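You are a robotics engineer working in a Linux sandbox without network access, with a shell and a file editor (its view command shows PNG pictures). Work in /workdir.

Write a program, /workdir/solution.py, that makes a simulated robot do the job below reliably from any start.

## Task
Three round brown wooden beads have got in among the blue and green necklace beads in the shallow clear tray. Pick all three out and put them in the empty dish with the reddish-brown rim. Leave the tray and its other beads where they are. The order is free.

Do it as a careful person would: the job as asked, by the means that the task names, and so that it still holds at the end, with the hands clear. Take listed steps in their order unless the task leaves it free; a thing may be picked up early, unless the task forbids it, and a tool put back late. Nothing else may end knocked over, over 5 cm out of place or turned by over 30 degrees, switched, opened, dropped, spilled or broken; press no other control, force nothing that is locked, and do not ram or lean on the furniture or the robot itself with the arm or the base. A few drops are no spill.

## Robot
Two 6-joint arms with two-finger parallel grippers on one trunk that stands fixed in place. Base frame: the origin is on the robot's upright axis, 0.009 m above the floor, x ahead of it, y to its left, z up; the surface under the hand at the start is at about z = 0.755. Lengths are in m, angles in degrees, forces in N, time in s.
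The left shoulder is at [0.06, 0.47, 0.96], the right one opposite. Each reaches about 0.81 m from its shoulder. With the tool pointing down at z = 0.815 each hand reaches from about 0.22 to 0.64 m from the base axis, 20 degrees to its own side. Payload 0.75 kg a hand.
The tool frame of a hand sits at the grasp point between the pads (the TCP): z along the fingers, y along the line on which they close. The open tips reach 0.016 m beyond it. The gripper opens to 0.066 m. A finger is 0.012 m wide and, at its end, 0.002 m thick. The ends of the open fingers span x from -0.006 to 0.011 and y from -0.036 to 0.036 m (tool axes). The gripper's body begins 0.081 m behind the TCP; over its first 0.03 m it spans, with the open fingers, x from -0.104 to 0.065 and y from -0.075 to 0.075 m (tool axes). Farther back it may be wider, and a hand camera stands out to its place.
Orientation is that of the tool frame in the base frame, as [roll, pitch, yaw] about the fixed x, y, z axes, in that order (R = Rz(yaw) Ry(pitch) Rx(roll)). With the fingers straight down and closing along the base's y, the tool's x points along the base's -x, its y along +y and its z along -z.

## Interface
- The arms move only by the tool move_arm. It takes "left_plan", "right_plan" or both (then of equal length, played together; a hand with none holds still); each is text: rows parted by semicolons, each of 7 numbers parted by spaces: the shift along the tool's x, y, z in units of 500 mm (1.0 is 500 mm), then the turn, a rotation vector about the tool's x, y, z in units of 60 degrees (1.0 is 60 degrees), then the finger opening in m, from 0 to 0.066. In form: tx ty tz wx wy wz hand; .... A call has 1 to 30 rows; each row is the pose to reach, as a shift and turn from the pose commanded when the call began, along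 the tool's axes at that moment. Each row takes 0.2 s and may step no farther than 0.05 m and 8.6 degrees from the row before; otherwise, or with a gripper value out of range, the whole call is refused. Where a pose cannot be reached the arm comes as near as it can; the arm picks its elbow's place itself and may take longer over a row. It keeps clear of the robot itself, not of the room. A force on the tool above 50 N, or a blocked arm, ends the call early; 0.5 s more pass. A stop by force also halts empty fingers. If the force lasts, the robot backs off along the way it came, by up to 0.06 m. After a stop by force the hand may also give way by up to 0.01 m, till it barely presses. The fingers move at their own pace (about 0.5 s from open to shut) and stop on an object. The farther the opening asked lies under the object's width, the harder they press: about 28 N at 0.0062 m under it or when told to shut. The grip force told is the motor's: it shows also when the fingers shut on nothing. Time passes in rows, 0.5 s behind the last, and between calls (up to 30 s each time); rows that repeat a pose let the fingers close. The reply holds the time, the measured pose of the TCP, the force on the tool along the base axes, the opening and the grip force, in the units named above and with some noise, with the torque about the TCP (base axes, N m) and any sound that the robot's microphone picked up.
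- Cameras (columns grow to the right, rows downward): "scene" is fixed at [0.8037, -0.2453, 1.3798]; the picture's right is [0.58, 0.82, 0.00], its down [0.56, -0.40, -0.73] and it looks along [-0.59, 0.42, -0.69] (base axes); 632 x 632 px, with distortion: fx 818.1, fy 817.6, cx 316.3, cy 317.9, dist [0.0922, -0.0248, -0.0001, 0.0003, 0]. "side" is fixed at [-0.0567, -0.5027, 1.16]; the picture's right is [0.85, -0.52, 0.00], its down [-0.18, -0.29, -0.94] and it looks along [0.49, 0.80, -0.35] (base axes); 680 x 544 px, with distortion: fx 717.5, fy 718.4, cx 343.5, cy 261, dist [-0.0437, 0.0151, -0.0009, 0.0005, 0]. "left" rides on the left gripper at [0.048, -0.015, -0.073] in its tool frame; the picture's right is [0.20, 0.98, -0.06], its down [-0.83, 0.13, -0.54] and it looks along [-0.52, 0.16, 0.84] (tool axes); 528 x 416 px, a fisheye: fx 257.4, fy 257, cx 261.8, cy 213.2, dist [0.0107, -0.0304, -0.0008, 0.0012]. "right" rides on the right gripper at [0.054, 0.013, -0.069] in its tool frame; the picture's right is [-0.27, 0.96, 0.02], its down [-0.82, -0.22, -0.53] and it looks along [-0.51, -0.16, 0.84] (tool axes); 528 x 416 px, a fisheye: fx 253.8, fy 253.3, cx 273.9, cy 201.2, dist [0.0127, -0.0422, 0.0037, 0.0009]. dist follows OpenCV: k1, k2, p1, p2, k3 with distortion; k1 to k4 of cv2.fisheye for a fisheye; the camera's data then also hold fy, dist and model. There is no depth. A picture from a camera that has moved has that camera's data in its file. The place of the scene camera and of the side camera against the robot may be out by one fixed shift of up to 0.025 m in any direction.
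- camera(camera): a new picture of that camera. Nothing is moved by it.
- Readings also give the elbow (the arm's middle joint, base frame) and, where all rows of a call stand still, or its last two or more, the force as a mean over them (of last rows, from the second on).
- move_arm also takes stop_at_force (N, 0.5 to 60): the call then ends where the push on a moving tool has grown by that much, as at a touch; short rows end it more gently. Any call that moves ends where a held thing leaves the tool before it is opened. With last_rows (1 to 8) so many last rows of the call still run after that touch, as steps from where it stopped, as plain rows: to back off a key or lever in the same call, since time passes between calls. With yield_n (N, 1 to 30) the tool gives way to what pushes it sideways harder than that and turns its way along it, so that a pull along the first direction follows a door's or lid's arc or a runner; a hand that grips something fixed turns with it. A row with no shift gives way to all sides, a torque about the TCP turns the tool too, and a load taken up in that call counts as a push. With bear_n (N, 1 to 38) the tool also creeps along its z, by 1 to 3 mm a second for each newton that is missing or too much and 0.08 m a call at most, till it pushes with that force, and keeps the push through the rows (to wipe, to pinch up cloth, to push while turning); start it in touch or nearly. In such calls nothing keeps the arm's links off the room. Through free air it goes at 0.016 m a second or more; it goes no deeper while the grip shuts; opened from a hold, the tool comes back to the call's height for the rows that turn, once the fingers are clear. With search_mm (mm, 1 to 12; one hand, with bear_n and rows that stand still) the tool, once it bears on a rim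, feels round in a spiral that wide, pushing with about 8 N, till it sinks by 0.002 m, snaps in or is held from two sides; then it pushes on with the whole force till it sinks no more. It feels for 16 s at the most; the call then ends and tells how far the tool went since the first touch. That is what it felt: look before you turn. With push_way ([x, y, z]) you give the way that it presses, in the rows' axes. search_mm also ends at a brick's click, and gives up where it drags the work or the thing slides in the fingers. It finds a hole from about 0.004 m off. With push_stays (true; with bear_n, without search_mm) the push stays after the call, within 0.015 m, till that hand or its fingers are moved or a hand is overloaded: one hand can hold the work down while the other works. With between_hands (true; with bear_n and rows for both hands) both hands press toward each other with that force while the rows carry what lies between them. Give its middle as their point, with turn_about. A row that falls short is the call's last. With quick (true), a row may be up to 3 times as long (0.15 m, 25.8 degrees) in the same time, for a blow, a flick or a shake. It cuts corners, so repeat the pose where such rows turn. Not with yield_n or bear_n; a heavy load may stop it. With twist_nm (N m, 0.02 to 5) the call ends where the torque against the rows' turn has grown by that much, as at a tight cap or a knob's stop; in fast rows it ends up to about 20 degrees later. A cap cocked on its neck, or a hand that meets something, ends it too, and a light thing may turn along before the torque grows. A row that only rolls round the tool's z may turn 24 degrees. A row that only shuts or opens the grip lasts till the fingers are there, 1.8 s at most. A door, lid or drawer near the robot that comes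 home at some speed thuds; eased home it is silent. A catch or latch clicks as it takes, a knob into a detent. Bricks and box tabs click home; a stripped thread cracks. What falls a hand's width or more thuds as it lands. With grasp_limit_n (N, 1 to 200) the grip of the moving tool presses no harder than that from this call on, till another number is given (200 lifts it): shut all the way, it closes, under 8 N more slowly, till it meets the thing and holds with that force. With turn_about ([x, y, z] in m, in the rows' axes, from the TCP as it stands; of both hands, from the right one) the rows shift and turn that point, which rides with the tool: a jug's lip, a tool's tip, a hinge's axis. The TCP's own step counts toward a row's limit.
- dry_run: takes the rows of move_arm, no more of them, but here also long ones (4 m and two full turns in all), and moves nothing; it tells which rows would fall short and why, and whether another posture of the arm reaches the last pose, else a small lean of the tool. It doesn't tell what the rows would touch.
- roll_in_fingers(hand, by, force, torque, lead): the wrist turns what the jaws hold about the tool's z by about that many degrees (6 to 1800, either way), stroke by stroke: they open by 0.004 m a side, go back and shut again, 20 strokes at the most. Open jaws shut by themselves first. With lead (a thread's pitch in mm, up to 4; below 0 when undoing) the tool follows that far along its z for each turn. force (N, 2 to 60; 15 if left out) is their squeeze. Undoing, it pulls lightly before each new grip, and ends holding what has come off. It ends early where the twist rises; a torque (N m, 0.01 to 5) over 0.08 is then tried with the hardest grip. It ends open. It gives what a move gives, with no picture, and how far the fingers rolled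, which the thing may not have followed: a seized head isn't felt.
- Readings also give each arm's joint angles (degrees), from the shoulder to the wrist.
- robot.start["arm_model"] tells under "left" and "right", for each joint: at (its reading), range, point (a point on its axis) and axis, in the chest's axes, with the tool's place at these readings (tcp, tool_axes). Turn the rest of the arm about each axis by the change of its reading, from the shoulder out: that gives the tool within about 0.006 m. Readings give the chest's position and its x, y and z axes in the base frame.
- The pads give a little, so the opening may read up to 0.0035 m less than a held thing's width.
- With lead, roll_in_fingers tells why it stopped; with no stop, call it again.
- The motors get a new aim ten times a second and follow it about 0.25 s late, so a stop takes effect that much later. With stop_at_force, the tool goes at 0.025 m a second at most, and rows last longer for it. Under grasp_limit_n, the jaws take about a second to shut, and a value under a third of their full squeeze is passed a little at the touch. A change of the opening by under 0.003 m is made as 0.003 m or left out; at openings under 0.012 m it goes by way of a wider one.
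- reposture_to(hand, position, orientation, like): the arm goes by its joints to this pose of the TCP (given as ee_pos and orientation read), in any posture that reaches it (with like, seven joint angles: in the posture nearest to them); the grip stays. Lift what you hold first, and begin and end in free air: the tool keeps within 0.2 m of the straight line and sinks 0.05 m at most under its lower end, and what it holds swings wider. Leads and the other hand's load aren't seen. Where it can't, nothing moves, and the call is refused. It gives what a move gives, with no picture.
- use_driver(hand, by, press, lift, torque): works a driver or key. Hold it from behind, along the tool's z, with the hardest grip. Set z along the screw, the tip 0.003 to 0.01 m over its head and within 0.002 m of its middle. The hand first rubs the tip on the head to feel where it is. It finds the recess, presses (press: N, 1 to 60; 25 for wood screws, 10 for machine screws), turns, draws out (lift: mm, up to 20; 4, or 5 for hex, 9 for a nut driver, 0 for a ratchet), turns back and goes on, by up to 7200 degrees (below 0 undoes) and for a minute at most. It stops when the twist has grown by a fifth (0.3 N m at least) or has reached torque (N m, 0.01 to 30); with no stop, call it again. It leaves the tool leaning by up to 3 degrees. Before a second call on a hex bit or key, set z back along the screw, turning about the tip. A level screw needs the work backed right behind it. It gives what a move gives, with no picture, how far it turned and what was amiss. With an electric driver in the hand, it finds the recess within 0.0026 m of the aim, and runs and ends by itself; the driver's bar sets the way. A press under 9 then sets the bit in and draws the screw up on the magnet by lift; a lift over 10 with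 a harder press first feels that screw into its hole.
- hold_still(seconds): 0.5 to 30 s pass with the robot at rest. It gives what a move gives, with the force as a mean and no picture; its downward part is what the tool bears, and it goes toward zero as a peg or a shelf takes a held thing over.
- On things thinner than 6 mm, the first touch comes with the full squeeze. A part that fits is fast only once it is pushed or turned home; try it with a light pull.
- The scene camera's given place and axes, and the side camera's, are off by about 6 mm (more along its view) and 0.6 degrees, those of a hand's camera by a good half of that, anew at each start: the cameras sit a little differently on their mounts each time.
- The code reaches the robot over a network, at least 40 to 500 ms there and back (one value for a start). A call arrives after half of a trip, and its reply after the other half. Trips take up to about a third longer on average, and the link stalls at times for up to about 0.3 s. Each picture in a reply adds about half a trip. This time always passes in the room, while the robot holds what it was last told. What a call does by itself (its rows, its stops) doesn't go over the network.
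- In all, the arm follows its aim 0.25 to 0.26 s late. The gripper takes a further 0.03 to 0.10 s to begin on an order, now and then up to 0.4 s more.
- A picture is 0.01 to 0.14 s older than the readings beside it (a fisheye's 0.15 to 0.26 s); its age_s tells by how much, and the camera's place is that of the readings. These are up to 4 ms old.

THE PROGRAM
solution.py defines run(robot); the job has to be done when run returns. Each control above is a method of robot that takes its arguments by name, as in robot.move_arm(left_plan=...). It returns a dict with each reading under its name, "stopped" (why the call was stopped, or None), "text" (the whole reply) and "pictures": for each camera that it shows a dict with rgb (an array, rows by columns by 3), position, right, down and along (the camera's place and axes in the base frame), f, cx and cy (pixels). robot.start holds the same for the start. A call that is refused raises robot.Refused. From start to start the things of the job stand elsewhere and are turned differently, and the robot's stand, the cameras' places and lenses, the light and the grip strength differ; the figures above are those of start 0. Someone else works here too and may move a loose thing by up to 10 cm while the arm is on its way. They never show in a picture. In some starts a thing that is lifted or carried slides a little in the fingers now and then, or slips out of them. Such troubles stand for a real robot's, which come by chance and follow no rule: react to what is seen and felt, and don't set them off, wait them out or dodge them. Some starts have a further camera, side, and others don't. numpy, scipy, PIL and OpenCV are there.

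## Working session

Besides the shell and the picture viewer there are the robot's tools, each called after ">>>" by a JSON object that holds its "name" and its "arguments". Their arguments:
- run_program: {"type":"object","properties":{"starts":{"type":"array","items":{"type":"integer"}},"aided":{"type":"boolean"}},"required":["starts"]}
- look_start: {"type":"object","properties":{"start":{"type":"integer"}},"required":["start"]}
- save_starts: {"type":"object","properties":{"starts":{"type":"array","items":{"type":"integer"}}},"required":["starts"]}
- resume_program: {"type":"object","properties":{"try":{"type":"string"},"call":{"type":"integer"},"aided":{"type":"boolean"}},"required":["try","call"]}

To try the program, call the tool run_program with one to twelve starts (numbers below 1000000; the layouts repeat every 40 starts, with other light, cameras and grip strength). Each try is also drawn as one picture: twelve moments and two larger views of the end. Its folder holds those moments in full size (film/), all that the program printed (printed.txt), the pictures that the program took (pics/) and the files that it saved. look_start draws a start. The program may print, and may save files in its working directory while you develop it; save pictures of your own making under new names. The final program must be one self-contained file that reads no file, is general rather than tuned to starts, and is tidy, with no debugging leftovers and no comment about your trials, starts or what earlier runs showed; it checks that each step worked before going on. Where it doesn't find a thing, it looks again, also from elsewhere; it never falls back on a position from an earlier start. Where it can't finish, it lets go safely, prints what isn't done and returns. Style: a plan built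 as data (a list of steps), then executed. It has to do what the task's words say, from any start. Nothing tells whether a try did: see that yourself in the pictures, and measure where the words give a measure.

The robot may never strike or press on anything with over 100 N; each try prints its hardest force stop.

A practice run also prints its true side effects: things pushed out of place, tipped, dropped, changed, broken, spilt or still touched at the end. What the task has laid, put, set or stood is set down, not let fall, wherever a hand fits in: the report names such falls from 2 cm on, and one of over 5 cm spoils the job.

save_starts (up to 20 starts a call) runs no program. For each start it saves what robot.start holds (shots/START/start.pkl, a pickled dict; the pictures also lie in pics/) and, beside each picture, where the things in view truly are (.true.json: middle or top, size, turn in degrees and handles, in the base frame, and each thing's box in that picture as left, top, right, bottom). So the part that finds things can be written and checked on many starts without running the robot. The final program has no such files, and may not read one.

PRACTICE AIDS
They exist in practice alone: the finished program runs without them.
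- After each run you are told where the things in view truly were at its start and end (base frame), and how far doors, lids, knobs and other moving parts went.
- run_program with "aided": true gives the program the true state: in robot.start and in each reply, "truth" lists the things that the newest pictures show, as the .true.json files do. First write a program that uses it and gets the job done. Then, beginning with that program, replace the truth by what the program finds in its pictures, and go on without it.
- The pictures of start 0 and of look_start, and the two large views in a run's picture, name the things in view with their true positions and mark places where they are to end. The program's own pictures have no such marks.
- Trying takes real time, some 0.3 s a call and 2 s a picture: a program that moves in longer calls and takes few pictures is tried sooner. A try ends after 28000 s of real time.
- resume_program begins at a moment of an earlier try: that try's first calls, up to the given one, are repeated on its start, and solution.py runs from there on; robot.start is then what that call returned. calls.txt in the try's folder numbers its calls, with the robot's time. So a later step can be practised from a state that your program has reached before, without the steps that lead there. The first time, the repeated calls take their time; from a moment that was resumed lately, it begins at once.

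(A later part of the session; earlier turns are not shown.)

View /workdir/dev/a.png

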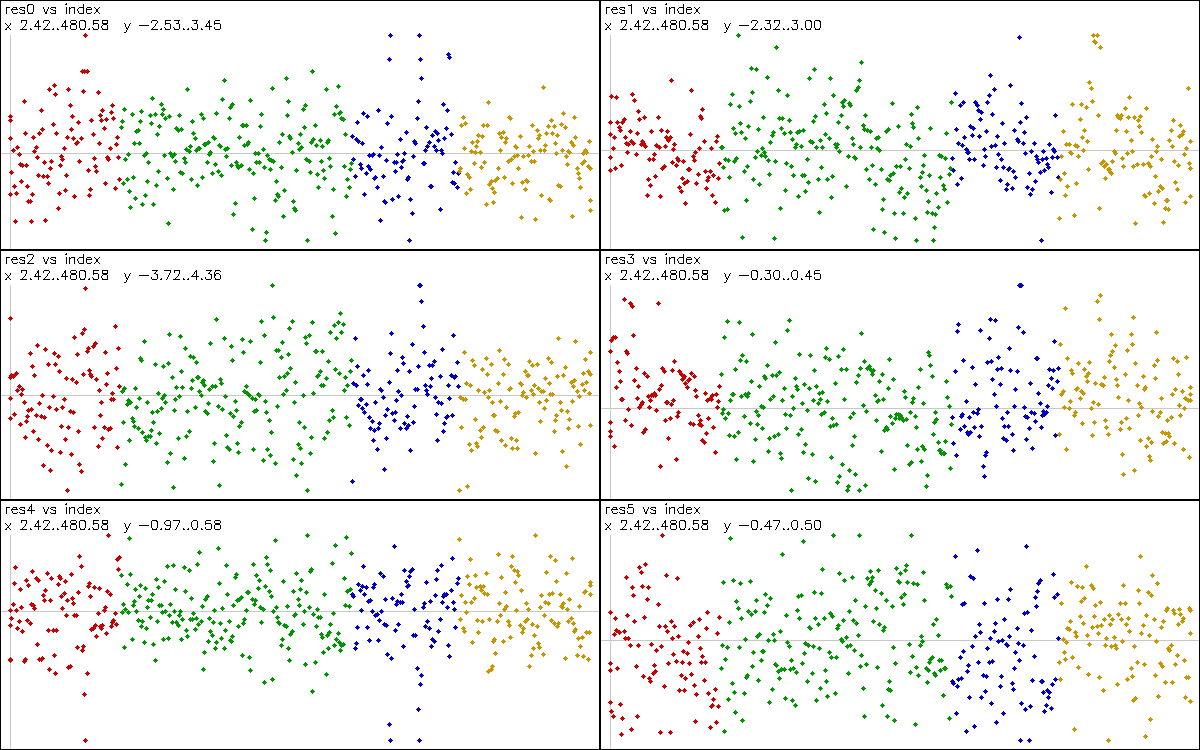

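```bash
cd /workdir/dev; wc -l src/*.py; cat build.py; cat src/1_head.py
```

```text
  143 src/1_head.py
  341 src/2_vision.py
  237 src/3_arm.py
   76 src/4_plan.py
  401 src/5_job.py
   69 src/9_dev.py
 1267 total
import sys,glob,re
final=len(sys.argv)>1 and sys.argv[1]=='final'
parts=sorted(glob.glob('/workdir/dev/src/[1-5]_*.py'))
t=''.join(open(p).read() for p in parts)
clean=''.join(l for l in t.splitlines(True) if not l.rstrip().endswith('# DEV'))
dev=t+open('/workdir/dev/src/9_dev.py').read()
open('/workdir/dev/sol.py','w').write(dev)
if not (len(sys.argv)>1 and sys.argv[1]=='offline'):
    open('/workdir/solution.py','w').write(clean if final else dev)
"""Pick the three wooden beads out of the clear tray and set them down in the brown-rimmed dish.

All cameras together give rough places. The working arm then calibrates itself on its own
fingertips and on the beads, plans each grasp around the tray's walls and the other beads, and
closes in under its hand camera. Lengths are in metres, angles in radians.
"""
from collections import namedtuple
from copy import copy
from functools import partial
from itertools import chain, cycle, product

import cv2
import numpy as np
from scipy import ndimage
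from scipy.optimize import least_squares, linear_sum_assignment, nnls
from scipy.spatial.transform import Rotation

DEG = np.pi / 180
UP = np.array([0.0, 0.0, 1.0])

# Rough sizes of the things; the pictures and touch refine them.
BEAD_COUNT = 3
BEAD_WIDTH = 0.0177
TRAY_LENGTHS, TRAY_WIDTHS = (5.0, 6.0), (3.7, 4.5)  # in bead widths
TRAY_RIM = 0.0047  # above a wooden bead's middle
DISH_RIM = 0.015  # likewise
DISH_DEPTH = 0.021
DISH_RADII = (0.044, 0.064)

# The robot. Tool frame: z along the fingers, y along their closing line.
OPEN = 0.066
TIP_Z = 0.016
TIP_X = (-0.00154, 0.00825)
TIP_THICKNESS = 0.00186
EDGE_SLOPE, FACE_SLOPE, BACK_SLOPE, BACK_EDGE_SLOPE = 0.3465, 0.0926, 0.4254, 0.2046
PINCH = np.array([np.mean(TIP_X), 0.0, 0.012])  # where the middle of a held bead belongs
HAND_SPHERES = np.array([[0, 0.055, -0.095, 0.03], [0, -0.055, -0.095, 0.03],
                         [-0.085, 0, -0.125, 0.035], [0, 0, -0.14, 0.04], [0, 0, -0.2, 0.045]])
STAND_FRONT, STAND_TOP = 0.18, 0.835
TOOL_DOWN = np.diag([-1.0, 1.0, -1.0])
JOINTS = [0, 1, 3, 4, 5, 6]  # the readings that move
LEAST_FOLD = 8 * DEG  # half the elbow's bend
MOST_ROLL = 125 * DEG
PLAY = np.array([0.12, 0, 0.42, 0.2, 0.25, 0.2]) * DEG  # how far friction keeps each joint behind its aim
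PLAY_PER_REACH = np.array([0, 2.3, 0, 0, 0, 0]) * DEG
REVERSAL_COSTS = np.array([1, 25, 8, 1, 3, 0])
ARM_LEEWAY = np.array([0.1 * DEG] + [2.5 * DEG] * 5 + [0.0007] * 3)

# The way of working.
GRIP_FORCE = 15
CARRY_HEIGHT = 0.043
RELEASE = 0.008  # how much wider than a bead the fingers open in the dish
RING_SEEN, TRAY_SEEN = 0.25, 0.25  # least scores
MOST_MISSES = 16
LOOKOUTS = [(0.24, 0), (0.36, 40), (0.3, -25), (0.42, 15)]  # distance from the shoulder, degrees inward
# Viewpoints: distance of the fingers, side lean and roll in degrees.
CALIBRATION_VIEWS = [(0.12, 0, 0), (0.08, 0, -60), (0.08, -18, -20), (0.065, 0, 0), (0.08, 18, 20), (0.08, 0, 60)]
SURVEY_VIEWS = [(0.075, 0, -50), (0.075, 0, 0), (0.075, 0, 50)]
RUN_UP = 0.05
# Stages of closing in from there: distance to go, and the miss allowed along the tool's axes.
APPROACH = [(0.03, (0.003, 0.003, 0.006)), (0.015, (0.0012, 0.001, 0.003)),
            (0.007, (0.0015, 0.0015, 0.003)), (0.0, (0.0015, 0.0018, 0.0012))]

Pose = namedtuple("Pose", "place axes")


class Miss(Exception):
    """A step did not work out."""


# ---------------------------------------------------------------- geometry

def unit(vectors):
    vectors = np.asarray(vectors, float)
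    return vectors / np.linalg.norm(vectors, axis=-1, keepdims=True)


def length(vectors):
    return np.linalg.norm(vectors, axis=-1)


def apart(a, b):
    """Distance as seen from above."""
    return length(np.asarray(a)[..., :2] - np.asarray(b)[..., :2])


def turn(vectors):
    return Rotation.from_rotvec(vectors).as_matrix()


def turn_vector(matrix):
    return Rotation.from_matrix(matrix).as_rotvec()


def orthonormal(matrix):
    u, _, v = np.linalg.svd(matrix)
    return u @ v


def risk(room):
    """Cost of passing something at this distance."""
    return np.logaddexp(0, (0.0005 - room) / 0.0008)


def crossing(starts, throughs):
    """The point nearest to some lines, and its greatest distance from them."""
    starts = np.asarray(starts)
    across = np.array([np.eye(3) - np.outer(way, way) for way in unit(throughs - starts)])
    point = np.linalg.lstsq(across.sum(0), np.einsum("nij,nj->i", across, starts), rcond=None)[0]
    return point, length(np.einsum("nij,nj->ni", across, point - starts)).max()


def circle(count):
    angles = np.arange(count) * 2 * np.pi / count
    return np.c_[np.cos(angles), np.sin(angles)]


def best_circle(points, low, high, tolerance):
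    """Middle, radius and inliers of the circle that most of the points lie on, or None."""
    if len(points) < 8:
        return None
    trios = points[np.random.default_rng(0).integers(len(points), size=(120, 3))]
    lhs = 2 * (trios[:, 1:] - trios[:, :1])
    rhs = (trios[:, 1:] ** 2 - trios[:, :1] ** 2).sum(2)
    sound = np.abs(np.linalg.det(lhs)) > 1e-3 * high ** 2
    middles = np.linalg.solve(lhs[sound], rhs[sound, :, None])[..., 0]
    radii = length(trios[sound, 0] - middles)
    sound = (radii > low) & (radii < high)
    if not sound.any():
        return None
    misses = length(points - middles[sound, None]) - radii[sound, None]
    miss = misses[np.argmin(np.minimum(misses ** 2, tolerance ** 2).sum(1))]
    for _ in range(3):
        on = np.abs(miss) < tolerance
        if on.sum() < 8:
            return None
        fit = np.linalg.lstsq(np.c_[2 * points[on], np.ones(on.sum())],
                              (points[on] ** 2).sum(1), rcond=None)[0]
        middle, radius = fit[:2], length(points[on] - fit[:2]).mean()
        miss = length(points - middle) - radius
    return (middle, radius, on) if low < radius < high else None
```

```bash
cd /workdir/dev; cat src/2_vision.py
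```

```text
# ---------------------------------------------------------------- pictures

class View:
    """A picture with its camera. Colours are given relative to the bench top."""

    def __init__(self, picture):
        self.place = np.array(picture["position"], float)
        self.axes = orthonormal(np.array([picture[k] for k in ("right", "down", "along")], float).T)
        self.f = float(picture["f"])
        self.focal = np.array([self.f, picture.get("fy", self.f)])
        self.centre = np.array([picture["cx"], picture["cy"]], float)
        self.dist = np.array(picture.get("dist", np.zeros(5)), float)
        self.fisheye = picture.get("model") == "fisheye"
        rgb = np.asarray(picture["rgb"], np.float32)
        some = rgb[::4, ::4].reshape(-1, 3)
        light = some.mean(1)
        bench = some[(light > 0.5 * np.percentile(light, 95)) & (some.max(1) < 252)]
        self.rgb = rgb / (np.median(bench if len(bench) > 50 else some, axis=0) + 1)

    def at(self, pose):
        """The same picture with the camera at another pose."""
        view = copy(self)
        view.place, view.axes = pose
        return view

    def _bent(self, angle):
        return angle * np.polyval([*self.dist[3::-1], 1], angle * angle)

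    def ray(self, pixel):
        """Direction in which a pixel looks."""
        xy = (np.asarray(pixel, float) - self.centre) / self.focal
        if self.fisheye:
            r = max(length(xy), 1e-9)
            angles = np.linspace(0, 1.3, 700)
            angle = np.interp(r, np.maximum.accumulate(self._bent(angles)), angles)
            return self.axes @ np.r_[xy * np.sin(angle) / r, np.cos(angle)]
        xy = cv2.undistortPoints(xy.reshape(1, 1, 2), np.eye(3), self.dist).ravel()
        return self.axes @ unit(np.r_[xy, 1])

    def pixels(self, rays):
        """Pixels that look in the given directions."""
        x, y, z = np.moveaxis(np.asarray(rays, float) @ self.axes, -1, 0)
        if self.fisheye:
            r = np.maximum(np.hypot(x, y), 1e-12)
            angle = np.arctan2(r, z)
            gain = np.where(angle < 1.3, self._bent(angle), 10 * angle) / r
            u, v = x * gain, y * gain
        else:
            z = np.maximum(z, 1e-6)
            x, y = np.clip(x / z, -1, 1), np.clip(y / z, -1, 1)
            k1, k2, p1, p2, k3 = self.dist
            r2 = x * x + y * y
            gain = 1 + r2 * (k1 + r2 * (k2 + r2 * k3))
            u = x * gain + 2 * p1 * x * y + p2 * (r2 + 2 * x * x)
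            v = y * gain + 2 * p2 * x * y + p1 * (r2 + 2 * y * y)
        return np.stack([u, v], -1) * self.focal + self.centre

    def on_level(self, ray, height):
        return self.place + ray * (height - self.place[2]) / min(ray[2], -1e-3)

    def map_pixels(self, middle, span, cell):
        """Pixels of a level square grid around a point; rows go along y, columns along x."""
        steps = np.arange(-round(span / cell), round(span / cell) + 1) * cell
        x, y = np.meshgrid(steps, steps)
        return self.pixels(middle + np.stack([x, y, 0 * x], -1) - self.place)


def take_view(robot, camera):
    return View(robot.camera(camera=camera)["pictures"][camera])


def sample(image, pixels):
    pixels = np.asarray(pixels, np.float32)
    grid = pixels.reshape(-1, pixels.shape[-2], 2)
    values = cv2.remap(image, grid[..., 0], grid[..., 1], cv2.INTER_LINEAR)
    return values.reshape(pixels.shape[:-1] + image.shape[2:])


def log_colours(view):
    return np.moveaxis(np.log(cv2.GaussianBlur(view.rgb, (0, 0), 0.7) + 0.05), -1, 0)


# A round brown patch: direction, half angle, share of its outline seen, and whether it stands free.
Disc = namedtuple("Disc", "ray angle support free")


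def fit_disc(view, brown, ray, radius):
    """Refine a disc on its outline; gives direction, radius in pixels and support, or None."""
    spokes = circle(48)
    for spread in (0.6, 0.25):
        first = unit(np.cross(ray, np.eye(3)[np.argmin(np.abs(ray))]))
        across = np.array([first, np.cross(ray, first)]) / view.f
        low, high = radius * (1 - 0.6 * spread) - 0.5, radius * (1 + spread) + 1
        steps = np.arange(low - 2.5, high + 2.5, 0.25)
        pixels = view.pixels(ray + (spokes[:, None] * steps[:, None]) @ across)
        colour, tint = sample(view.rgb, pixels), sample(brown, pixels)
        slope = length(ndimage.gaussian_filter1d(colour, 2, axis=1, order=1))[:, 8:-8]
        inner, outer = tint[:, :-16], tint[:, 16:]
        edge = slope >= ndimage.maximum_filter1d(slope, 5, axis=1)
        edge &= (inner > 0.25) & (colour[:, 16:].mean(2) > 0.3)
        edge[:, [0, -1]] = False
        strength = edge * slope * np.clip(inner - outer - 0.08, 0, 0.3)
        outline = (spokes * steps[8:-8][strength.argmax(1), None])[strength.max(1) > 5e-4]
        found = best_circle(outline, low, high, 0.35 + 0.025 * radius)
        if found is None:
            return None
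        middle, radius, on = found
        ray = unit(ray + middle @ across)
    face = ray + (spokes[:, None] * radius * np.array([[0.25], [0.5], [0.7]])) @ across
    if (sample(brown, view.pixels(face)) > 0.27).mean() < 0.45:
        return None
    return ray, radius, on.sum() / len(spokes)


def find_discs(view, support):
    """All round brown patches of a bead's possible size in the picture."""
    smallest, largest = 3.5, 34.0
    r, g, b = log_colours(view)
    brown = np.minimum(r - b, 3.5 * np.minimum(r - g, g - b))
    mask = brown > 0.3
    holes = ndimage.label(~mask)[0]
    mask |= (np.bincount(holes.ravel()) < 90)[holes]
    depth = cv2.distanceTransform(mask.astype(np.uint8), cv2.DIST_L2, 5)
    peaks = (depth >= ndimage.maximum_filter(depth, 5)) & (depth > 0.55 * smallest) & (depth < largest)
    rows, columns = np.nonzero(peaks)
    discs, tried = [], []
    for i in np.argsort(-depth[rows, columns])[:600]:
        pixel, size = np.array([columns[i], rows[i]], float), float(depth[rows[i], columns[i]])
        if any(np.hypot(*(pixel - other)) < reach for other, reach in tried):
            continue
        tried.append((pixel, size))
        found = fit_disc(view, brown, view.ray(pixel), max(size, smallest))
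        if found is None:
            continue
        ray, radius, share = found
        if share < support or not smallest <= radius <= largest:
            continue
        if all(length(ray - disc.ray) > 0.6 * disc.angle for disc in discs):
            cores = ndimage.label(depth > min(0.5 * radius, 0.9 * size))[0]
            free = (cores == cores[rows[i], columns[i]]).sum() < 4.5 * radius ** 2
            discs.append(Disc(ray, np.arctan(radius / view.f), share, free))
            tried.append((view.pixels(ray), 0.9 * radius))
    return discs


def disc_on_level(view, disc, height):
    """Place and width of a disc if its middle lies at the given height."""
    place = view.on_level(disc.ray, height)
    return place, 2 * np.sin(disc.angle) * length(place - view.place)


def beads_in(view, height, width, support):
    """Place and disc of each brown patch that has a wooden bead's size at that height."""
    found = [(*disc_on_level(view, disc, height), disc) for disc in find_discs(view, support)]
    return [(place, disc) for place, size, disc in found if 0.8 < size / width < 1.22]


def in_workspace(places):
    places = np.asarray(places)
    return (places[..., 0] > 0.15) & (places[..., 0] < 1.0) & (np.abs(places[..., 1]) < 0.9)


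def find_bead_group(views, dishes):
    """Middle of the group of beads on which the cameras agree best, or None.
    Beads within the dish, where one is given for a view, do not count."""
    seen = [(i, view, disc) for i, (view, dish) in enumerate(zip(views, dishes))
            for disc in find_discs(view, 0.5) if disc.free
            if dish is None or apart(view.on_level(disc.ray, dish.middle[2]), dish.middle) > dish.radius]
    if not seen:
        return None
    camera = np.array([i for i, _, _ in seen])
    support = np.array([disc.support for _, _, disc in seen])
    best, group = 0.5, None
    for height in np.arange(0.5, 1.05, 0.004):
        places, widths = map(np.array, zip(*[disc_on_level(v, d, height) for _, v, d in seen]))
        weights = support * in_workspace(places) * np.exp(-0.5 * (np.log(widths / BEAD_WIDTH) / 0.15) ** 2)
        for seed in places[weights > 0.2]:
            near = (apart(places, seed) < 0.09) & (weights > 0.2)
            parts = [near & (camera == i) for i in np.unique(camera[near])]
            middles = np.array([places[part].mean(0) for part in parts])
            votes = np.array([np.sort(weights[part])[-BEAD_COUNT:].sum() for part in parts])
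            middle = votes @ middles / votes.sum()
            score = votes @ np.exp(-0.5 * (apart(middles, middle) / 0.03) ** 2)
            if score > best:
                best, group = score, middle
    return group


# The dish's rim: middle, radius and the share of it that was seen.
Ring = namedtuple("Ring", "middle radius score")


def find_ring(view, middle, span, cell, radii=DISH_RADII):
    """Best reddish ring with a pale inside, in the level plane through middle."""
    r, g, b = log_colours(view)
    red = np.clip((r - g - 0.06) / 0.12, 0, 1) * (r > np.log(0.38)) * (r - b > 0.8 * (r - g))
    flat = sample(red.astype(np.float32), view.map_pixels(middle, span + radii[1], cell))
    half = int(radii[1] / cell) + 4
    distance = np.hypot(*np.mgrid[-half:half + 1, -half:half + 1]) * cell

    def band(radius):
        weights = np.exp(-0.5 * ((distance - radius) / (0.0003 + 0.5 * cell)) ** 2)
        return (weights / weights.sum()).astype(np.float32)

    best = Ring(middle, radii[0], 0.0)
    for radius in np.arange(radii[0], radii[1], 0.6 * cell):
        scores = cv2.filter2D(flat, -1, band(radius) - band(radius - 0.004 - cell),
                              borderType=cv2.BORDER_CONSTANT)
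        _, score, _, at = cv2.minMaxLoc(scores)
        if score > best.score:
            best = Ring(middle + np.r_[(np.array(at) - len(flat) // 2) * cell, 0], radius, score)
    return best


def bare_bench(view):
    """Mask of the pixels well away from the black fingers and the wooden beads."""
    r, g, b = log_colours(view)
    hidden = ((g < np.log(0.45)) | (r - b > 0.3)).astype(np.uint8)
    hidden = cv2.morphologyEx(hidden, cv2.MORPH_OPEN, np.ones((9, 9), np.uint8))
    return 1 - cv2.dilate(hidden, np.ones((7, 7), np.uint8)).astype(np.float32)


def blend(views, feature, middle, span, cell):
    """Mean over the views of a feature image, mapped onto a level grid."""
    total, count = 0, 0.3
    for view in views:
        pixels = view.map_pixels(middle, span, cell)
        seen = sample(bare_bench(view), pixels)
        total, count = total + seen * sample(feature(view), pixels), count + seen
    return total / count


def thin_lines(view):
    """Strength of the fine dark or bright lines by which a clear rim shows."""
    grey = np.log(cv2.GaussianBlur(view.rgb.mean(2), (0, 0), 0.6) + 0.05)
    smooth = cv2.medianBlur(cv2.medianBlur(grey, 5), 5)
    return np.clip((smooth - grey) / 0.07, 0, 1) + 0.4 * np.clip((grey - smooth) / 0.05, 0, 1)


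def blueness(view):
    r, g, b = log_colours(view)
    tint = np.clip(((g + b) / 2 - r) * 300 + 128, 0, 255).astype(np.uint8)
    return np.clip((tint.astype(np.float32) - cv2.medianBlur(tint, 61)) / 40, -0.2, 1)


Tray = namedtuple("Tray", "corners score")


def find_tray(views, middle, bead_width):
    """Best rectangle of thin lines around middle, in the level plane through it."""
    cell = 0.0008
    lines = cv2.GaussianBlur(blend(views, thin_lines, middle, 0.105, cell), (0, 0), 0.8)
    lines -= cv2.GaussianBlur(lines, (0, 0), 5)
    mid = len(lines) // 2
    lengths, widths = (np.arange(int(low * bead_width / cell), int(high * bead_width / cell) + 1)
                       for low, high in (TRAY_LENGTHS, TRAY_WIDTHS))

    def side_pairs(image, extent, distances):
        along = np.sqrt(np.maximum(cv2.blur(image, (int(extent), 1)), 0))
        return np.stack([np.roll(along, d // 2, 0) + np.roll(along, d // 2 - d, 0) for d in distances])

    def best_at(degrees):
        matrix = cv2.getRotationMatrix2D((mid, mid), float(degrees), 1)
        image = cv2.warpAffine(lines, matrix, lines.shape)
        long_sides = side_pairs(image, lengths[0], widths)
        short_sides = side_pairs(image.T.copy(), widths[0], lengths).transpose(0, 2, 1)
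        top, left = mid - widths[0] // 2, mid - lengths[0] // 2
        scores = (long_sides.max(0) + short_sides.max(0))[top:-top, left:-left]
        row, column = np.add(np.unravel_index(scores.argmax(), scores.shape), (top, left))
        size = np.array([lengths[short_sides[:, row, column].argmax()],
                         widths[long_sides[:, row, column].argmax()]])
        corners = [column, row] - size // 2 + size * np.array([[0, 0], [1, 0], [1, 1], [0, 1]])
        corners = middle + np.c_[(corners - mid) @ matrix[:, :2] * cell, np.zeros(4)]
        return Tray(corners, scores.max() / 4)

    rough = max(np.arange(0, 180, 2.0), key=lambda degrees: best_at(degrees).score)
    return max((best_at(rough + step) for step in np.arange(-1.5, 2, 0.5)), key=lambda tray: tray.score)


def find_small_beads(views, middle):
    """The blue and green beads on the floor through middle, as rows of x, y, z and radius."""
    cell = 0.0005
    tint = blend(views, blueness, middle + 0.0035 * UP, 0.07, cell)
    depth = cv2.distanceTransform((cv2.GaussianBlur(tint, (0, 0), 1.2) > 0.33).astype(np.uint8),
                                  cv2.DIST_L2, 5) * cell
    spheres = []
    while depth.max() > 0.0015 and len(spheres) < 40:
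        _, radius, _, at = cv2.minMaxLoc(depth)
        radius = float(np.clip(radius, 0.0028, 0.005))
        spheres.append([*(middle[:2] + (np.array(at) - len(depth) // 2) * cell), middle[2] + radius, radius])
        cv2.circle(depth, at, round(1.4 * radius / cell), 0, -1)
    return np.reshape(spheres, (-1, 4))


def finger_outline(gap, side):
    """Points and tangents of a fingertip's outline as the hand camera sees it, in the tool frame."""
    back = np.linspace(0.002, 0.028, 10)
    edges = [((TIP_X[1], TIP_THICKNESS), (BACK_EDGE_SLOPE, BACK_SLOPE, -1), back, 1),
             ((TIP_X[0], 0), (1, 0, 0), np.linspace(0.0012, np.ptp(TIP_X) - 0.0012, 6), 1),
             ((TIP_X[0], 0), (-EDGE_SLOPE, FACE_SLOPE, -1), back, -1)]
    points = [[x, y + gap / 2, TIP_Z] + np.outer(steps, way) for (x, y), way, steps, _ in edges]
    tangents = [np.tile(way, (len(steps), 1)) * sense * side for _, way, steps, sense in edges]
    return np.concatenate(points) * [1, side, 1], np.concatenate(tangents) * [1, side, 1]


def fit_fingers(view, gap):
    """Shift and turn of a hand camera (given in the tool frame) that fit its fingertips, or None."""
    def project(points, change):
        return view.pixels((points - view.place - change[:3]) @ turn(change[3:]))

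    def misses(change):
        return np.concatenate([((project(points, change) - found) * normals).sum(1)
                               for points, found, normals in edges])

    grey = view.rgb.mean(2)
    capped = np.minimum(grey, 0.7)
    shifts = np.mgrid[-42:43:1.5, -42:43:1.5].reshape(2, -1).T[:, None]
    steps = np.arange(-5, 5.1, 0.1)
    change, leeway = np.zeros(6), np.array([0.003] * 3 + [0.3 * DEG] * 3)
    for round_ in range(3):
        edges = []
        for side in (-1, 1):
            points, tangents = finger_outline(gap, side)
            pixels = project(points, change)
            normals = unit(project(points + 1e-4 * tangents, change) - pixels)[:, ::-1] * [1, -1]
            if round_ == 0:
                contrast = (sample(capped, pixels + shifts + 2 * normals)
                            - sample(capped, pixels + shifts - 2 * normals))
                pixels = pixels + shifts[contrast.mean(1).argmax()]
            profiles = sample(grey, pixels[:, None] + normals[:, None] * steps[:, None])
            rise = ndimage.gaussian_filter1d(profiles, 7, axis=1, order=1)
            clear = profiles[:, -1] - profiles[:, 0] > 0.3
            if clear.sum() < 15:
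                return None
            found = pixels + normals * steps[rise.argmax(1), None]
            edges.append((points[clear], found[clear], normals[clear]))
        change = least_squares(lambda c: np.r_[misses(c) / 0.3, c / leeway], change,
                               loss="soft_l1", f_scale=2, x_scale=leeway).x
    return change if np.percentile(np.abs(misses(change)), 80) < 0.7 else None
```

```bash
cd /workdir/dev; cat src/3_arm.py src/4_plan.py
```

```text
# ---------------------------------------------------------------- the arm

class Arm:
    """One arm with its hand camera. Places are calibrated ones; an attitude is the tool's
    lean away from the shoulder, its lean to the side and its roll."""

    def __init__(self, robot, hand):
        model, chest = robot.start["arm_model"][hand], np.array(robot.start["chest position"])
        self.robot, self.hand = robot, hand
        self.zero = np.radians(model["at"])[JOINTS]
        self.lowest, self.highest = np.radians(model["range"])[JOINTS].T
        self.pivots = chest + np.array(model["point"])[JOINTS]
        self.spins = unit(np.array(model["axis"])[JOINTS])
        self.tool = Pose(chest + model["tcp"], orthonormal(np.transpose(model["tool_axes"])))
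        self.shoulder, elbow, wrist = self.pivots[[1, 2, 4]]
        self.links = length(elbow - self.shoulder) + length(wrist - elbow)
        self.least_rise = np.arcsin(unit(elbow - self.shoulder)[2]) + self.zero[1] - self.highest[1] + 1.5 * DEG
        self.hand_length = length(self.tool.place - wrist) + PINCH[2]
        view = View(robot.start["pictures"][hand])
        self.told_mount = Pose((view.place - self.tool.place) @ self.tool.axes, self.tool.axes.T @ view.axes)
        self.mount = self.told_mount
        self.errors = np.zeros(9)  # of the joints' readings, and of the hand's place on the wrist
        self.calibrated = False
        self.joints = self.zero
        self.aim = self.inverse(Pose(self.tool.place, TOOL_DOWN), self.zero)
        self.slack = np.zeros(6)  # how far the aim leads to overcome the joints' friction
        self.opening, self.gap = OPEN, robot.start[hand + "_finger_gap"]

    def chain(self, joints):
        """The tool's pose at these joint angles, and its rates of change with them."""
        axes, shift, pivots, spins = np.eye(3), np.zeros(3), [], []
        for pivot, spin, step in zip(self.pivots, self.spins, turn(self.spins * (joints - self.zero)[:, None])):
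            pivots.append(axes @ pivot + shift)
            spins.append(axes @ spin)
            shift, axes = shift + axes @ (pivot - step @ pivot), axes @ step
        place = axes @ self.tool.place + shift
        return Pose(place, axes @ self.tool.axes), np.c_[np.cross(spins, place - pivots), spins].T

    def forward(self, joints):
        return self.chain(joints)[0]

    def inverse(self, pose, joints):
        for _ in range(40):
            (place, axes), rates = self.chain(joints)
            miss = np.r_[pose.place - place, turn_vector(pose.axes @ axes.T)]
            if length(miss) < 1e-6:
                break
            step = np.linalg.solve(rates.T @ rates + 1e-5 * np.eye(6), rates.T @ miss)
            joints = joints + step / max(1, length(step) / 0.2)
        return joints

    def true_tool(self, joints, errors):
        place, axes = self.forward(joints + errors[:6])
        return Pose(place + axes @ errors[6:], axes)

    def camera(self, joints, errors):
        place, axes = self.true_tool(joints, errors)
        return Pose(place + axes @ self.mount.place, axes @ self.mount.axes)

    def pinch(self):
        place, axes = self.true_tool(self.joints, self.errors)
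        return Pose(place + axes @ PINCH, axes)

    def polar(self, point):
        """Distance and bearing from the shoulder's upright axis, and height."""
        x, y = point[:2] - self.shoulder[:2]
        return np.array([np.hypot(x, y), np.arctan2(y, x), point[2]])

    def point(self, distance, bearing, height):
        return np.r_[self.shoulder[:2] + distance * np.array([np.cos(bearing), np.sin(bearing)]), height]

    def axes(self, point, attitudes):
        lean, side, roll = np.transpose(attitudes)
        return (turn(self.polar(point)[1] * UP) @ turn(np.stack([side, -lean, 0 * lean], -1))
                @ TOOL_DOWN @ turn(np.multiply.outer(roll, UP)))

    def attitude(self, pose):
        local = turn(-self.polar(pose.place)[1] * UP) @ pose.axes
        x, y, z = local[:, 2]
        lean, side = np.array([x, y]) / np.sinc(np.arctan2(np.hypot(x, y), -z) / np.pi)
        rolled = self.axes(pose.place, (lean, side, 0)).T @ pose.axes
        return np.array([lean, side, np.arctan2(rolled[1, 0], rolled[0, 0])])

    def reaches(self, places, axes):
        """Whether the pinch point can take these poses, well within the joints' ranges."""
        fingers = axes[..., 2]
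        wrist = places - self.hand_length * fingers - self.shoulder
        fold = np.arccos(np.minimum(length(wrist) / self.links, 1))
        rise = np.arcsin(unit(wrist)[..., 2])
        outward, slope = (fingers * unit(wrist * [1, 1, 0])).sum(-1), rise - fold
        along_forearm = outward * np.cos(slope) + fingers[..., 2] * np.sin(slope)
        below_forearm = outward * np.sin(slope) - fingers[..., 2] * np.cos(slope)
        return ((fold > LEAST_FOLD) & (rise + fold > self.least_rise - self.errors[1])
                & (below_forearm > 0.3) & (along_forearm > -0.45))

    def hand_room(self, places, axes, floor):
        """Distance of the gripper's body from a floor and from the robot's stand."""
        spheres = np.r_[HAND_SPHERES, [[*self.mount.place - 0.018 * self.mount.axes[:, 2], 0.015]]]
        x, _, z = np.moveaxis(places[..., None] + axes @ spheres[:, :3].T, -2, 0)
        stand = np.hypot(np.maximum(x - STAND_FRONT, 0), np.maximum(z - STAND_TOP, 0))
        return (np.minimum(z - floor, stand - 0.012) - spheres[:, 3]).min(-1)

    def facing(self, point, standoff=0.0, side=0.0, roll=0.0):
        """The pose that points the fingers at a point from a distance, as upright and as near to the
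        given side lean and roll as the arm allows, or None."""
        changes = np.mgrid[-40:57:2, -24:25:6, -75:76:15].reshape(3, -1).T * DEG
        attitudes = changes + (0, side, roll)
        axes = self.axes(point, attitudes)
        places = point - standoff * axes[..., 2]
        room = self.hand_room(places, axes, point[2])
        costs = changes ** 2 @ (1, 2, 0.5) + risk(room / 8)
        costs[~self.reaches(places, axes) | (room < 0) | (np.abs(attitudes[:, 2]) > MOST_ROLL)] = np.inf
        return Pose(places[costs.argmin()], axes[costs.argmin()]) if costs.min() < np.inf else None

    def joints_for(self, pose, near):
        tool = Pose(pose.place - pose.axes @ (PINCH + self.errors[6:]), pose.axes)
        return self.inverse(tool, near + self.errors[:6]) - self.errors[:6]

    def go(self, pose, pace=0.02):
        """Bring the pinch point to a pose, on an arc around the shoulder."""
        if pose is None:
            raise Miss("the place is out of reach")
        now = self.pinch()
        start, end = (np.r_[self.polar(p.place), self.attitude(p)] for p in (now, pose))
        rows = max(length(pose.place - now.place) / pace, length((end - start)[[1, 3, 4, 5]]) / (4.5 * DEG))
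        path = [self.joints]
        for phase in np.linspace(0, np.pi, int(rows) + 3)[1:]:
            state = start + (end - start) * (1 - np.cos(phase)) / 2
            place = self.point(*state[:3])
            path.append(self.joints_for(Pose(place, self.axes(place, state[3:])), path[-1]))
        self.drive(path, 15)

    def nudge(self, pose, tolerance):
        """A short, exact move. A joint that reverses lands less surely, so a little of the attitude,
        and of the tolerance along the tool's axes, is given up to keep the joints going their way."""
        exact = self.joints_for(pose, self.joints) - self.joints
        rates = self.chain(self.joints + self.errors[:6])[1]
        weighted = np.r_[3 * (rates[:3].T @ pose.axes / tolerance).T, rates[3:] / (0.6 * DEG)]

        def option(signs):
            sizes, miss = nnls(weighted * signs, weighted @ exact, maxiter=200)
            return miss ** 2 + REVERSAL_COSTS @ (self.slack * signs <= 0), sizes * signs

        step = min(map(option, product((-1, 1), repeat=6)), key=lambda costed: costed[0])[1]
        self.drive(self.joints + np.outer((0, 0.2, 0.65, 1), step), 100)

    def drive(self, path, keenness):
        """Follow a path of joint angles, with each aim leading its joint by what friction takes."""
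        lead, aims = self.aim - self.joints - self.slack, []
        for joints, step in zip(path[1:], np.diff(path, axis=0)):
            place, axes = self.forward(joints)
            play = PLAY + PLAY_PER_REACH * apart(place - self.hand_length * axes[:, 2], self.shoulder)
            self.slack = np.clip(self.slack + keenness * step, -play, play)
            aims.append(np.clip(joints + lead + self.slack, self.lowest, self.highest))
        self.follow(aims + aims[-1:] * 2)

    def shift(self, way, pace=0.02):
        place, axes = self.pinch()
        self.go(Pose(place + way, axes), pace)

    def set_fingers(self, opening):
        self.opening = opening
        self.follow([self.aim] * 2)

    def follow(self, aims):
        """Send a path of joint aims as rows of allowed length."""
        path = [self.aim]
        for aim in aims:
            a, b = self.forward(path[-1]), self.forward(aim)
            rows = max(length(b.place - a.place) / 0.045, length(turn_vector(a.axes.T @ b.axes)) / (7.5 * DEG))
            path.extend(np.linspace(path[-1], aim, int(rows) + 2)[1:])
        for first in range(1, len(path), 28):
            self.send(path[first:first + 28])

    def send(self, aims):
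        origin = self.forward(self.aim)
        rows = [[*(place - origin.place) @ origin.axes / 0.5, *turn_vector(origin.axes.T @ axes) / (60 * DEG),
                 self.opening] for place, axes in map(self.forward, aims)]
        plan = "; ".join(" ".join(f"{value:.6f}" for value in row) for row in rows)
        try:
            reply = self.robot.move_arm(**{self.hand + "_plan": plan}, grasp_limit_n=GRIP_FORCE)
        except self.robot.Refused as refusal:
            raise Miss(f"the move was refused: {refusal}") from refusal
        axes = Rotation.from_euler("xyz", reply[self.hand + "_orientation"], degrees=True).as_matrix()
        self.joints = self.inverse(Pose(np.array(reply[self.hand + "_ee_pos"]), axes),
                                   np.radians(reply[self.hand + "_joint angles"])[JOINTS])
        self.aim, self.gap = aims[-1], reply[self.hand + "_finger_gap"]
        if reply["stopped"]:
            self.aim, self.slack = self.joints, np.zeros(6)
            raise Miss(f"the arm stopped: {reply['stopped']}")

    def look(self):
        """A new view from the hand camera, at its calibrated place."""
        view = take_view(self.robot, self.hand)
        axes = view.axes @ self.told_mount.axes.T
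        self.joints = self.inverse(Pose(view.place - axes @ self.told_mount.place, axes), self.joints)
        return view.at(self.camera(self.joints, self.errors))


# Beads seen in one view: the arm's joint angles, the beads' numbers, their rays in camera axes and half angles.
Sighting = namedtuple("Sighting", "joints numbers rays angles")


def pair_up(seen, known):
    """Indices of the seen and the known places that match under a common shift, and that shift."""
    def under(shift):
        gaps = np.minimum(apart(seen[:, None] + shift, known), 0.008)
        rows, columns = linear_sum_assignment(gaps)
        close = gaps[rows, columns] < 0.008
        return gaps[rows, columns].sum() + 0.15 * length(shift[:2]), rows[close], columns[close], shift

    return min((under(k - s) for s in seen for k in known), key=lambda pairing: pairing[0])[1:]


def fit_beads(arm, sightings, places, width, leeway):
    """The beads' places and width, and the arm's errors within their leeway, that fit all sightings."""
    def ray_misses(x):
        sideways, sizes = [], []
        for joints, numbers, rays, angles in sightings:
            camera = arm.camera(joints, arm.errors + x[:9] * leeway)
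            towards = x[10:].reshape(-1, 3)[numbers] - camera.place
            sideways.append(towards - rays @ camera.axes.T * length(towards)[:, None])
            sizes.append(2 * np.sin(angles) * length(towards) - x[9])
        return np.concatenate(sideways), np.concatenate(sizes)

    def misses(x):
        sideways, sizes = ray_misses(x)
        heights = x[12::3]
        return np.r_[sideways.ravel() / 0.0002, sizes / 0.0005, (heights - heights.mean()) / 0.0004,
                     (x[9] - width) / 0.0008, x[:9]]

    x = least_squares(misses, np.r_[np.zeros(9), width, places.ravel()], loss="soft_l1", f_scale=3,
                      x_scale="jac", max_nfev=60).x
    scatter = np.percentile(length(ray_misses(x)[0]), 90)
    return x[10:].reshape(-1, 3), x[9], arm.errors + x[:9] * leeway, scatter


# ---------------------------------------------------------------- room for the fingers

def balls(middles, radius):
    middles = np.reshape(middles, (-1, 3))
    return np.c_[middles, np.full(len(middles), radius)]


def wall_balls(rim):
    """Small balls that fill the wall under the points of a rim."""
    return balls([rim - depth * UP for depth in (0, 0.004, 0.008)], 0.0008)


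def tray_rim(tray):
    return np.concatenate([np.linspace(a, b, 45) for a, b in zip(tray.corners, np.roll(tray.corners, 1, 0))])


def dish_rim(dish):
    return dish.middle + np.c_[circle(150) * dish.radius, np.zeros(150)]


def finger_room(places, axes, gaps, obstacles):
    """For each pose of the pinch point, the least distance from the obstacles (balls) to the wedges
    that the fingers sweep between the two gaps."""
    obstacles = obstacles[apart(obstacles, places.mean(0)) < 0.035 + np.ptp(places, axis=0).max()]
    if not len(obstacles):
        return np.ones(len(places))
    x, y, z = np.moveaxis((obstacles[:, :3] - places[:, None]) @ axes + PINCH, -1, 0)
    back = np.maximum(TIP_Z - z, 0)
    outside = np.stack([
        (np.abs(x - PINCH[0]) - np.ptp(TIP_X) / 2 - EDGE_SLOPE * back) / np.hypot(1, EDGE_SLOPE),
        np.maximum(min(gaps) / 2 - np.abs(y),
                   (np.abs(y) - max(gaps) / 2 - TIP_THICKNESS - BACK_SLOPE * back) / np.hypot(1, BACK_SLOPE)),
        z - TIP_Z], -1)
    distances = length(np.maximum(outside, 0)) + np.minimum(outside.max(-1), 0)
    return (distances - obstacles[:, 3]).min(1)


# The bead's place, the tool's axes, the bead's offset from the pinch point along them, and the opening.
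Grasp = namedtuple("Grasp", "cost bead axes offset opening")


def best_grasp(arm, bead, width, obstacles):
    """The grasp of a bead that leaves the most room to the groups of obstacles, or None."""
    attitudes = np.mgrid[-28:57:4, -30:31:6, -120:121:10].reshape(3, -1).T * DEG
    axes = arm.axes(bead, attitudes)
    able = (arm.reaches(bead, axes) & arm.reaches(bead - RUN_UP * axes[..., 2], axes)
            & (arm.hand_room(bead, axes, bead[2]) > 0))
    if not able.any():
        return None
    attitudes, axes = attitudes[able], axes[able]
    awkwardness = (0.35 * length(attitudes[:, :2]) ** 2 + 0.015 * attitudes[:, 2] ** 2 + axes[:, 2, 1] ** 2
                   + risk(arm.hand_room(bead, axes, bead[2]) / 8))
    grasps = []
    for across, deeper, margin in product((-0.002, 0, 0.002), (0, 0.0015), (0.0017, 0.0028, 0.004)):
        offset, opening = np.array([across, 0, -deeper]), width + 2 * margin
        places = bead - axes @ offset
        tips = np.array(list(product(TIP_X, (-opening / 2, opening / 2), [TIP_Z]))) - PINCH
        floor_room = places[:, 2] + (axes[:, 2] @ tips.T).min(1) - bead[2] + width / 2
        costs = awkwardness + 0.5 * risk(floor_room) + 2 * risk(margin) + 50 * abs(across) - 70 * deeper
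        for group in obstacles:
            costs = costs + risk(finger_room(places, axes, (width, opening), group))
        grasps.append(Grasp(costs.min(), bead, axes[costs.argmin()], offset, opening))
    return min(grasps, key=lambda grasp: grasp.cost)


def free_spot(dish, others, width, axes):
    """A place for a bead's middle on the dish's floor, clear of the beads already there."""
    spots = dish.middle - DISH_DEPTH * UP + width / 2 * UP + np.c_[
        np.concatenate([circle(24) * dish.radius * share for share in (0.3, 0.45)]), np.zeros(48)]
    others = balls(others, width / 2)
    bead_room = apart(spots[:, None], others).min(1, initial=1) - width
    room = np.minimum(bead_room, finger_room(spots, axes, (width, width + RELEASE), others))
    costs = risk(room / 3) + 15 * apart(spots, dish.middle) - 2 * (spots - dish.middle) @ axes[:, 2]
    return spots[costs.argmin()]
```

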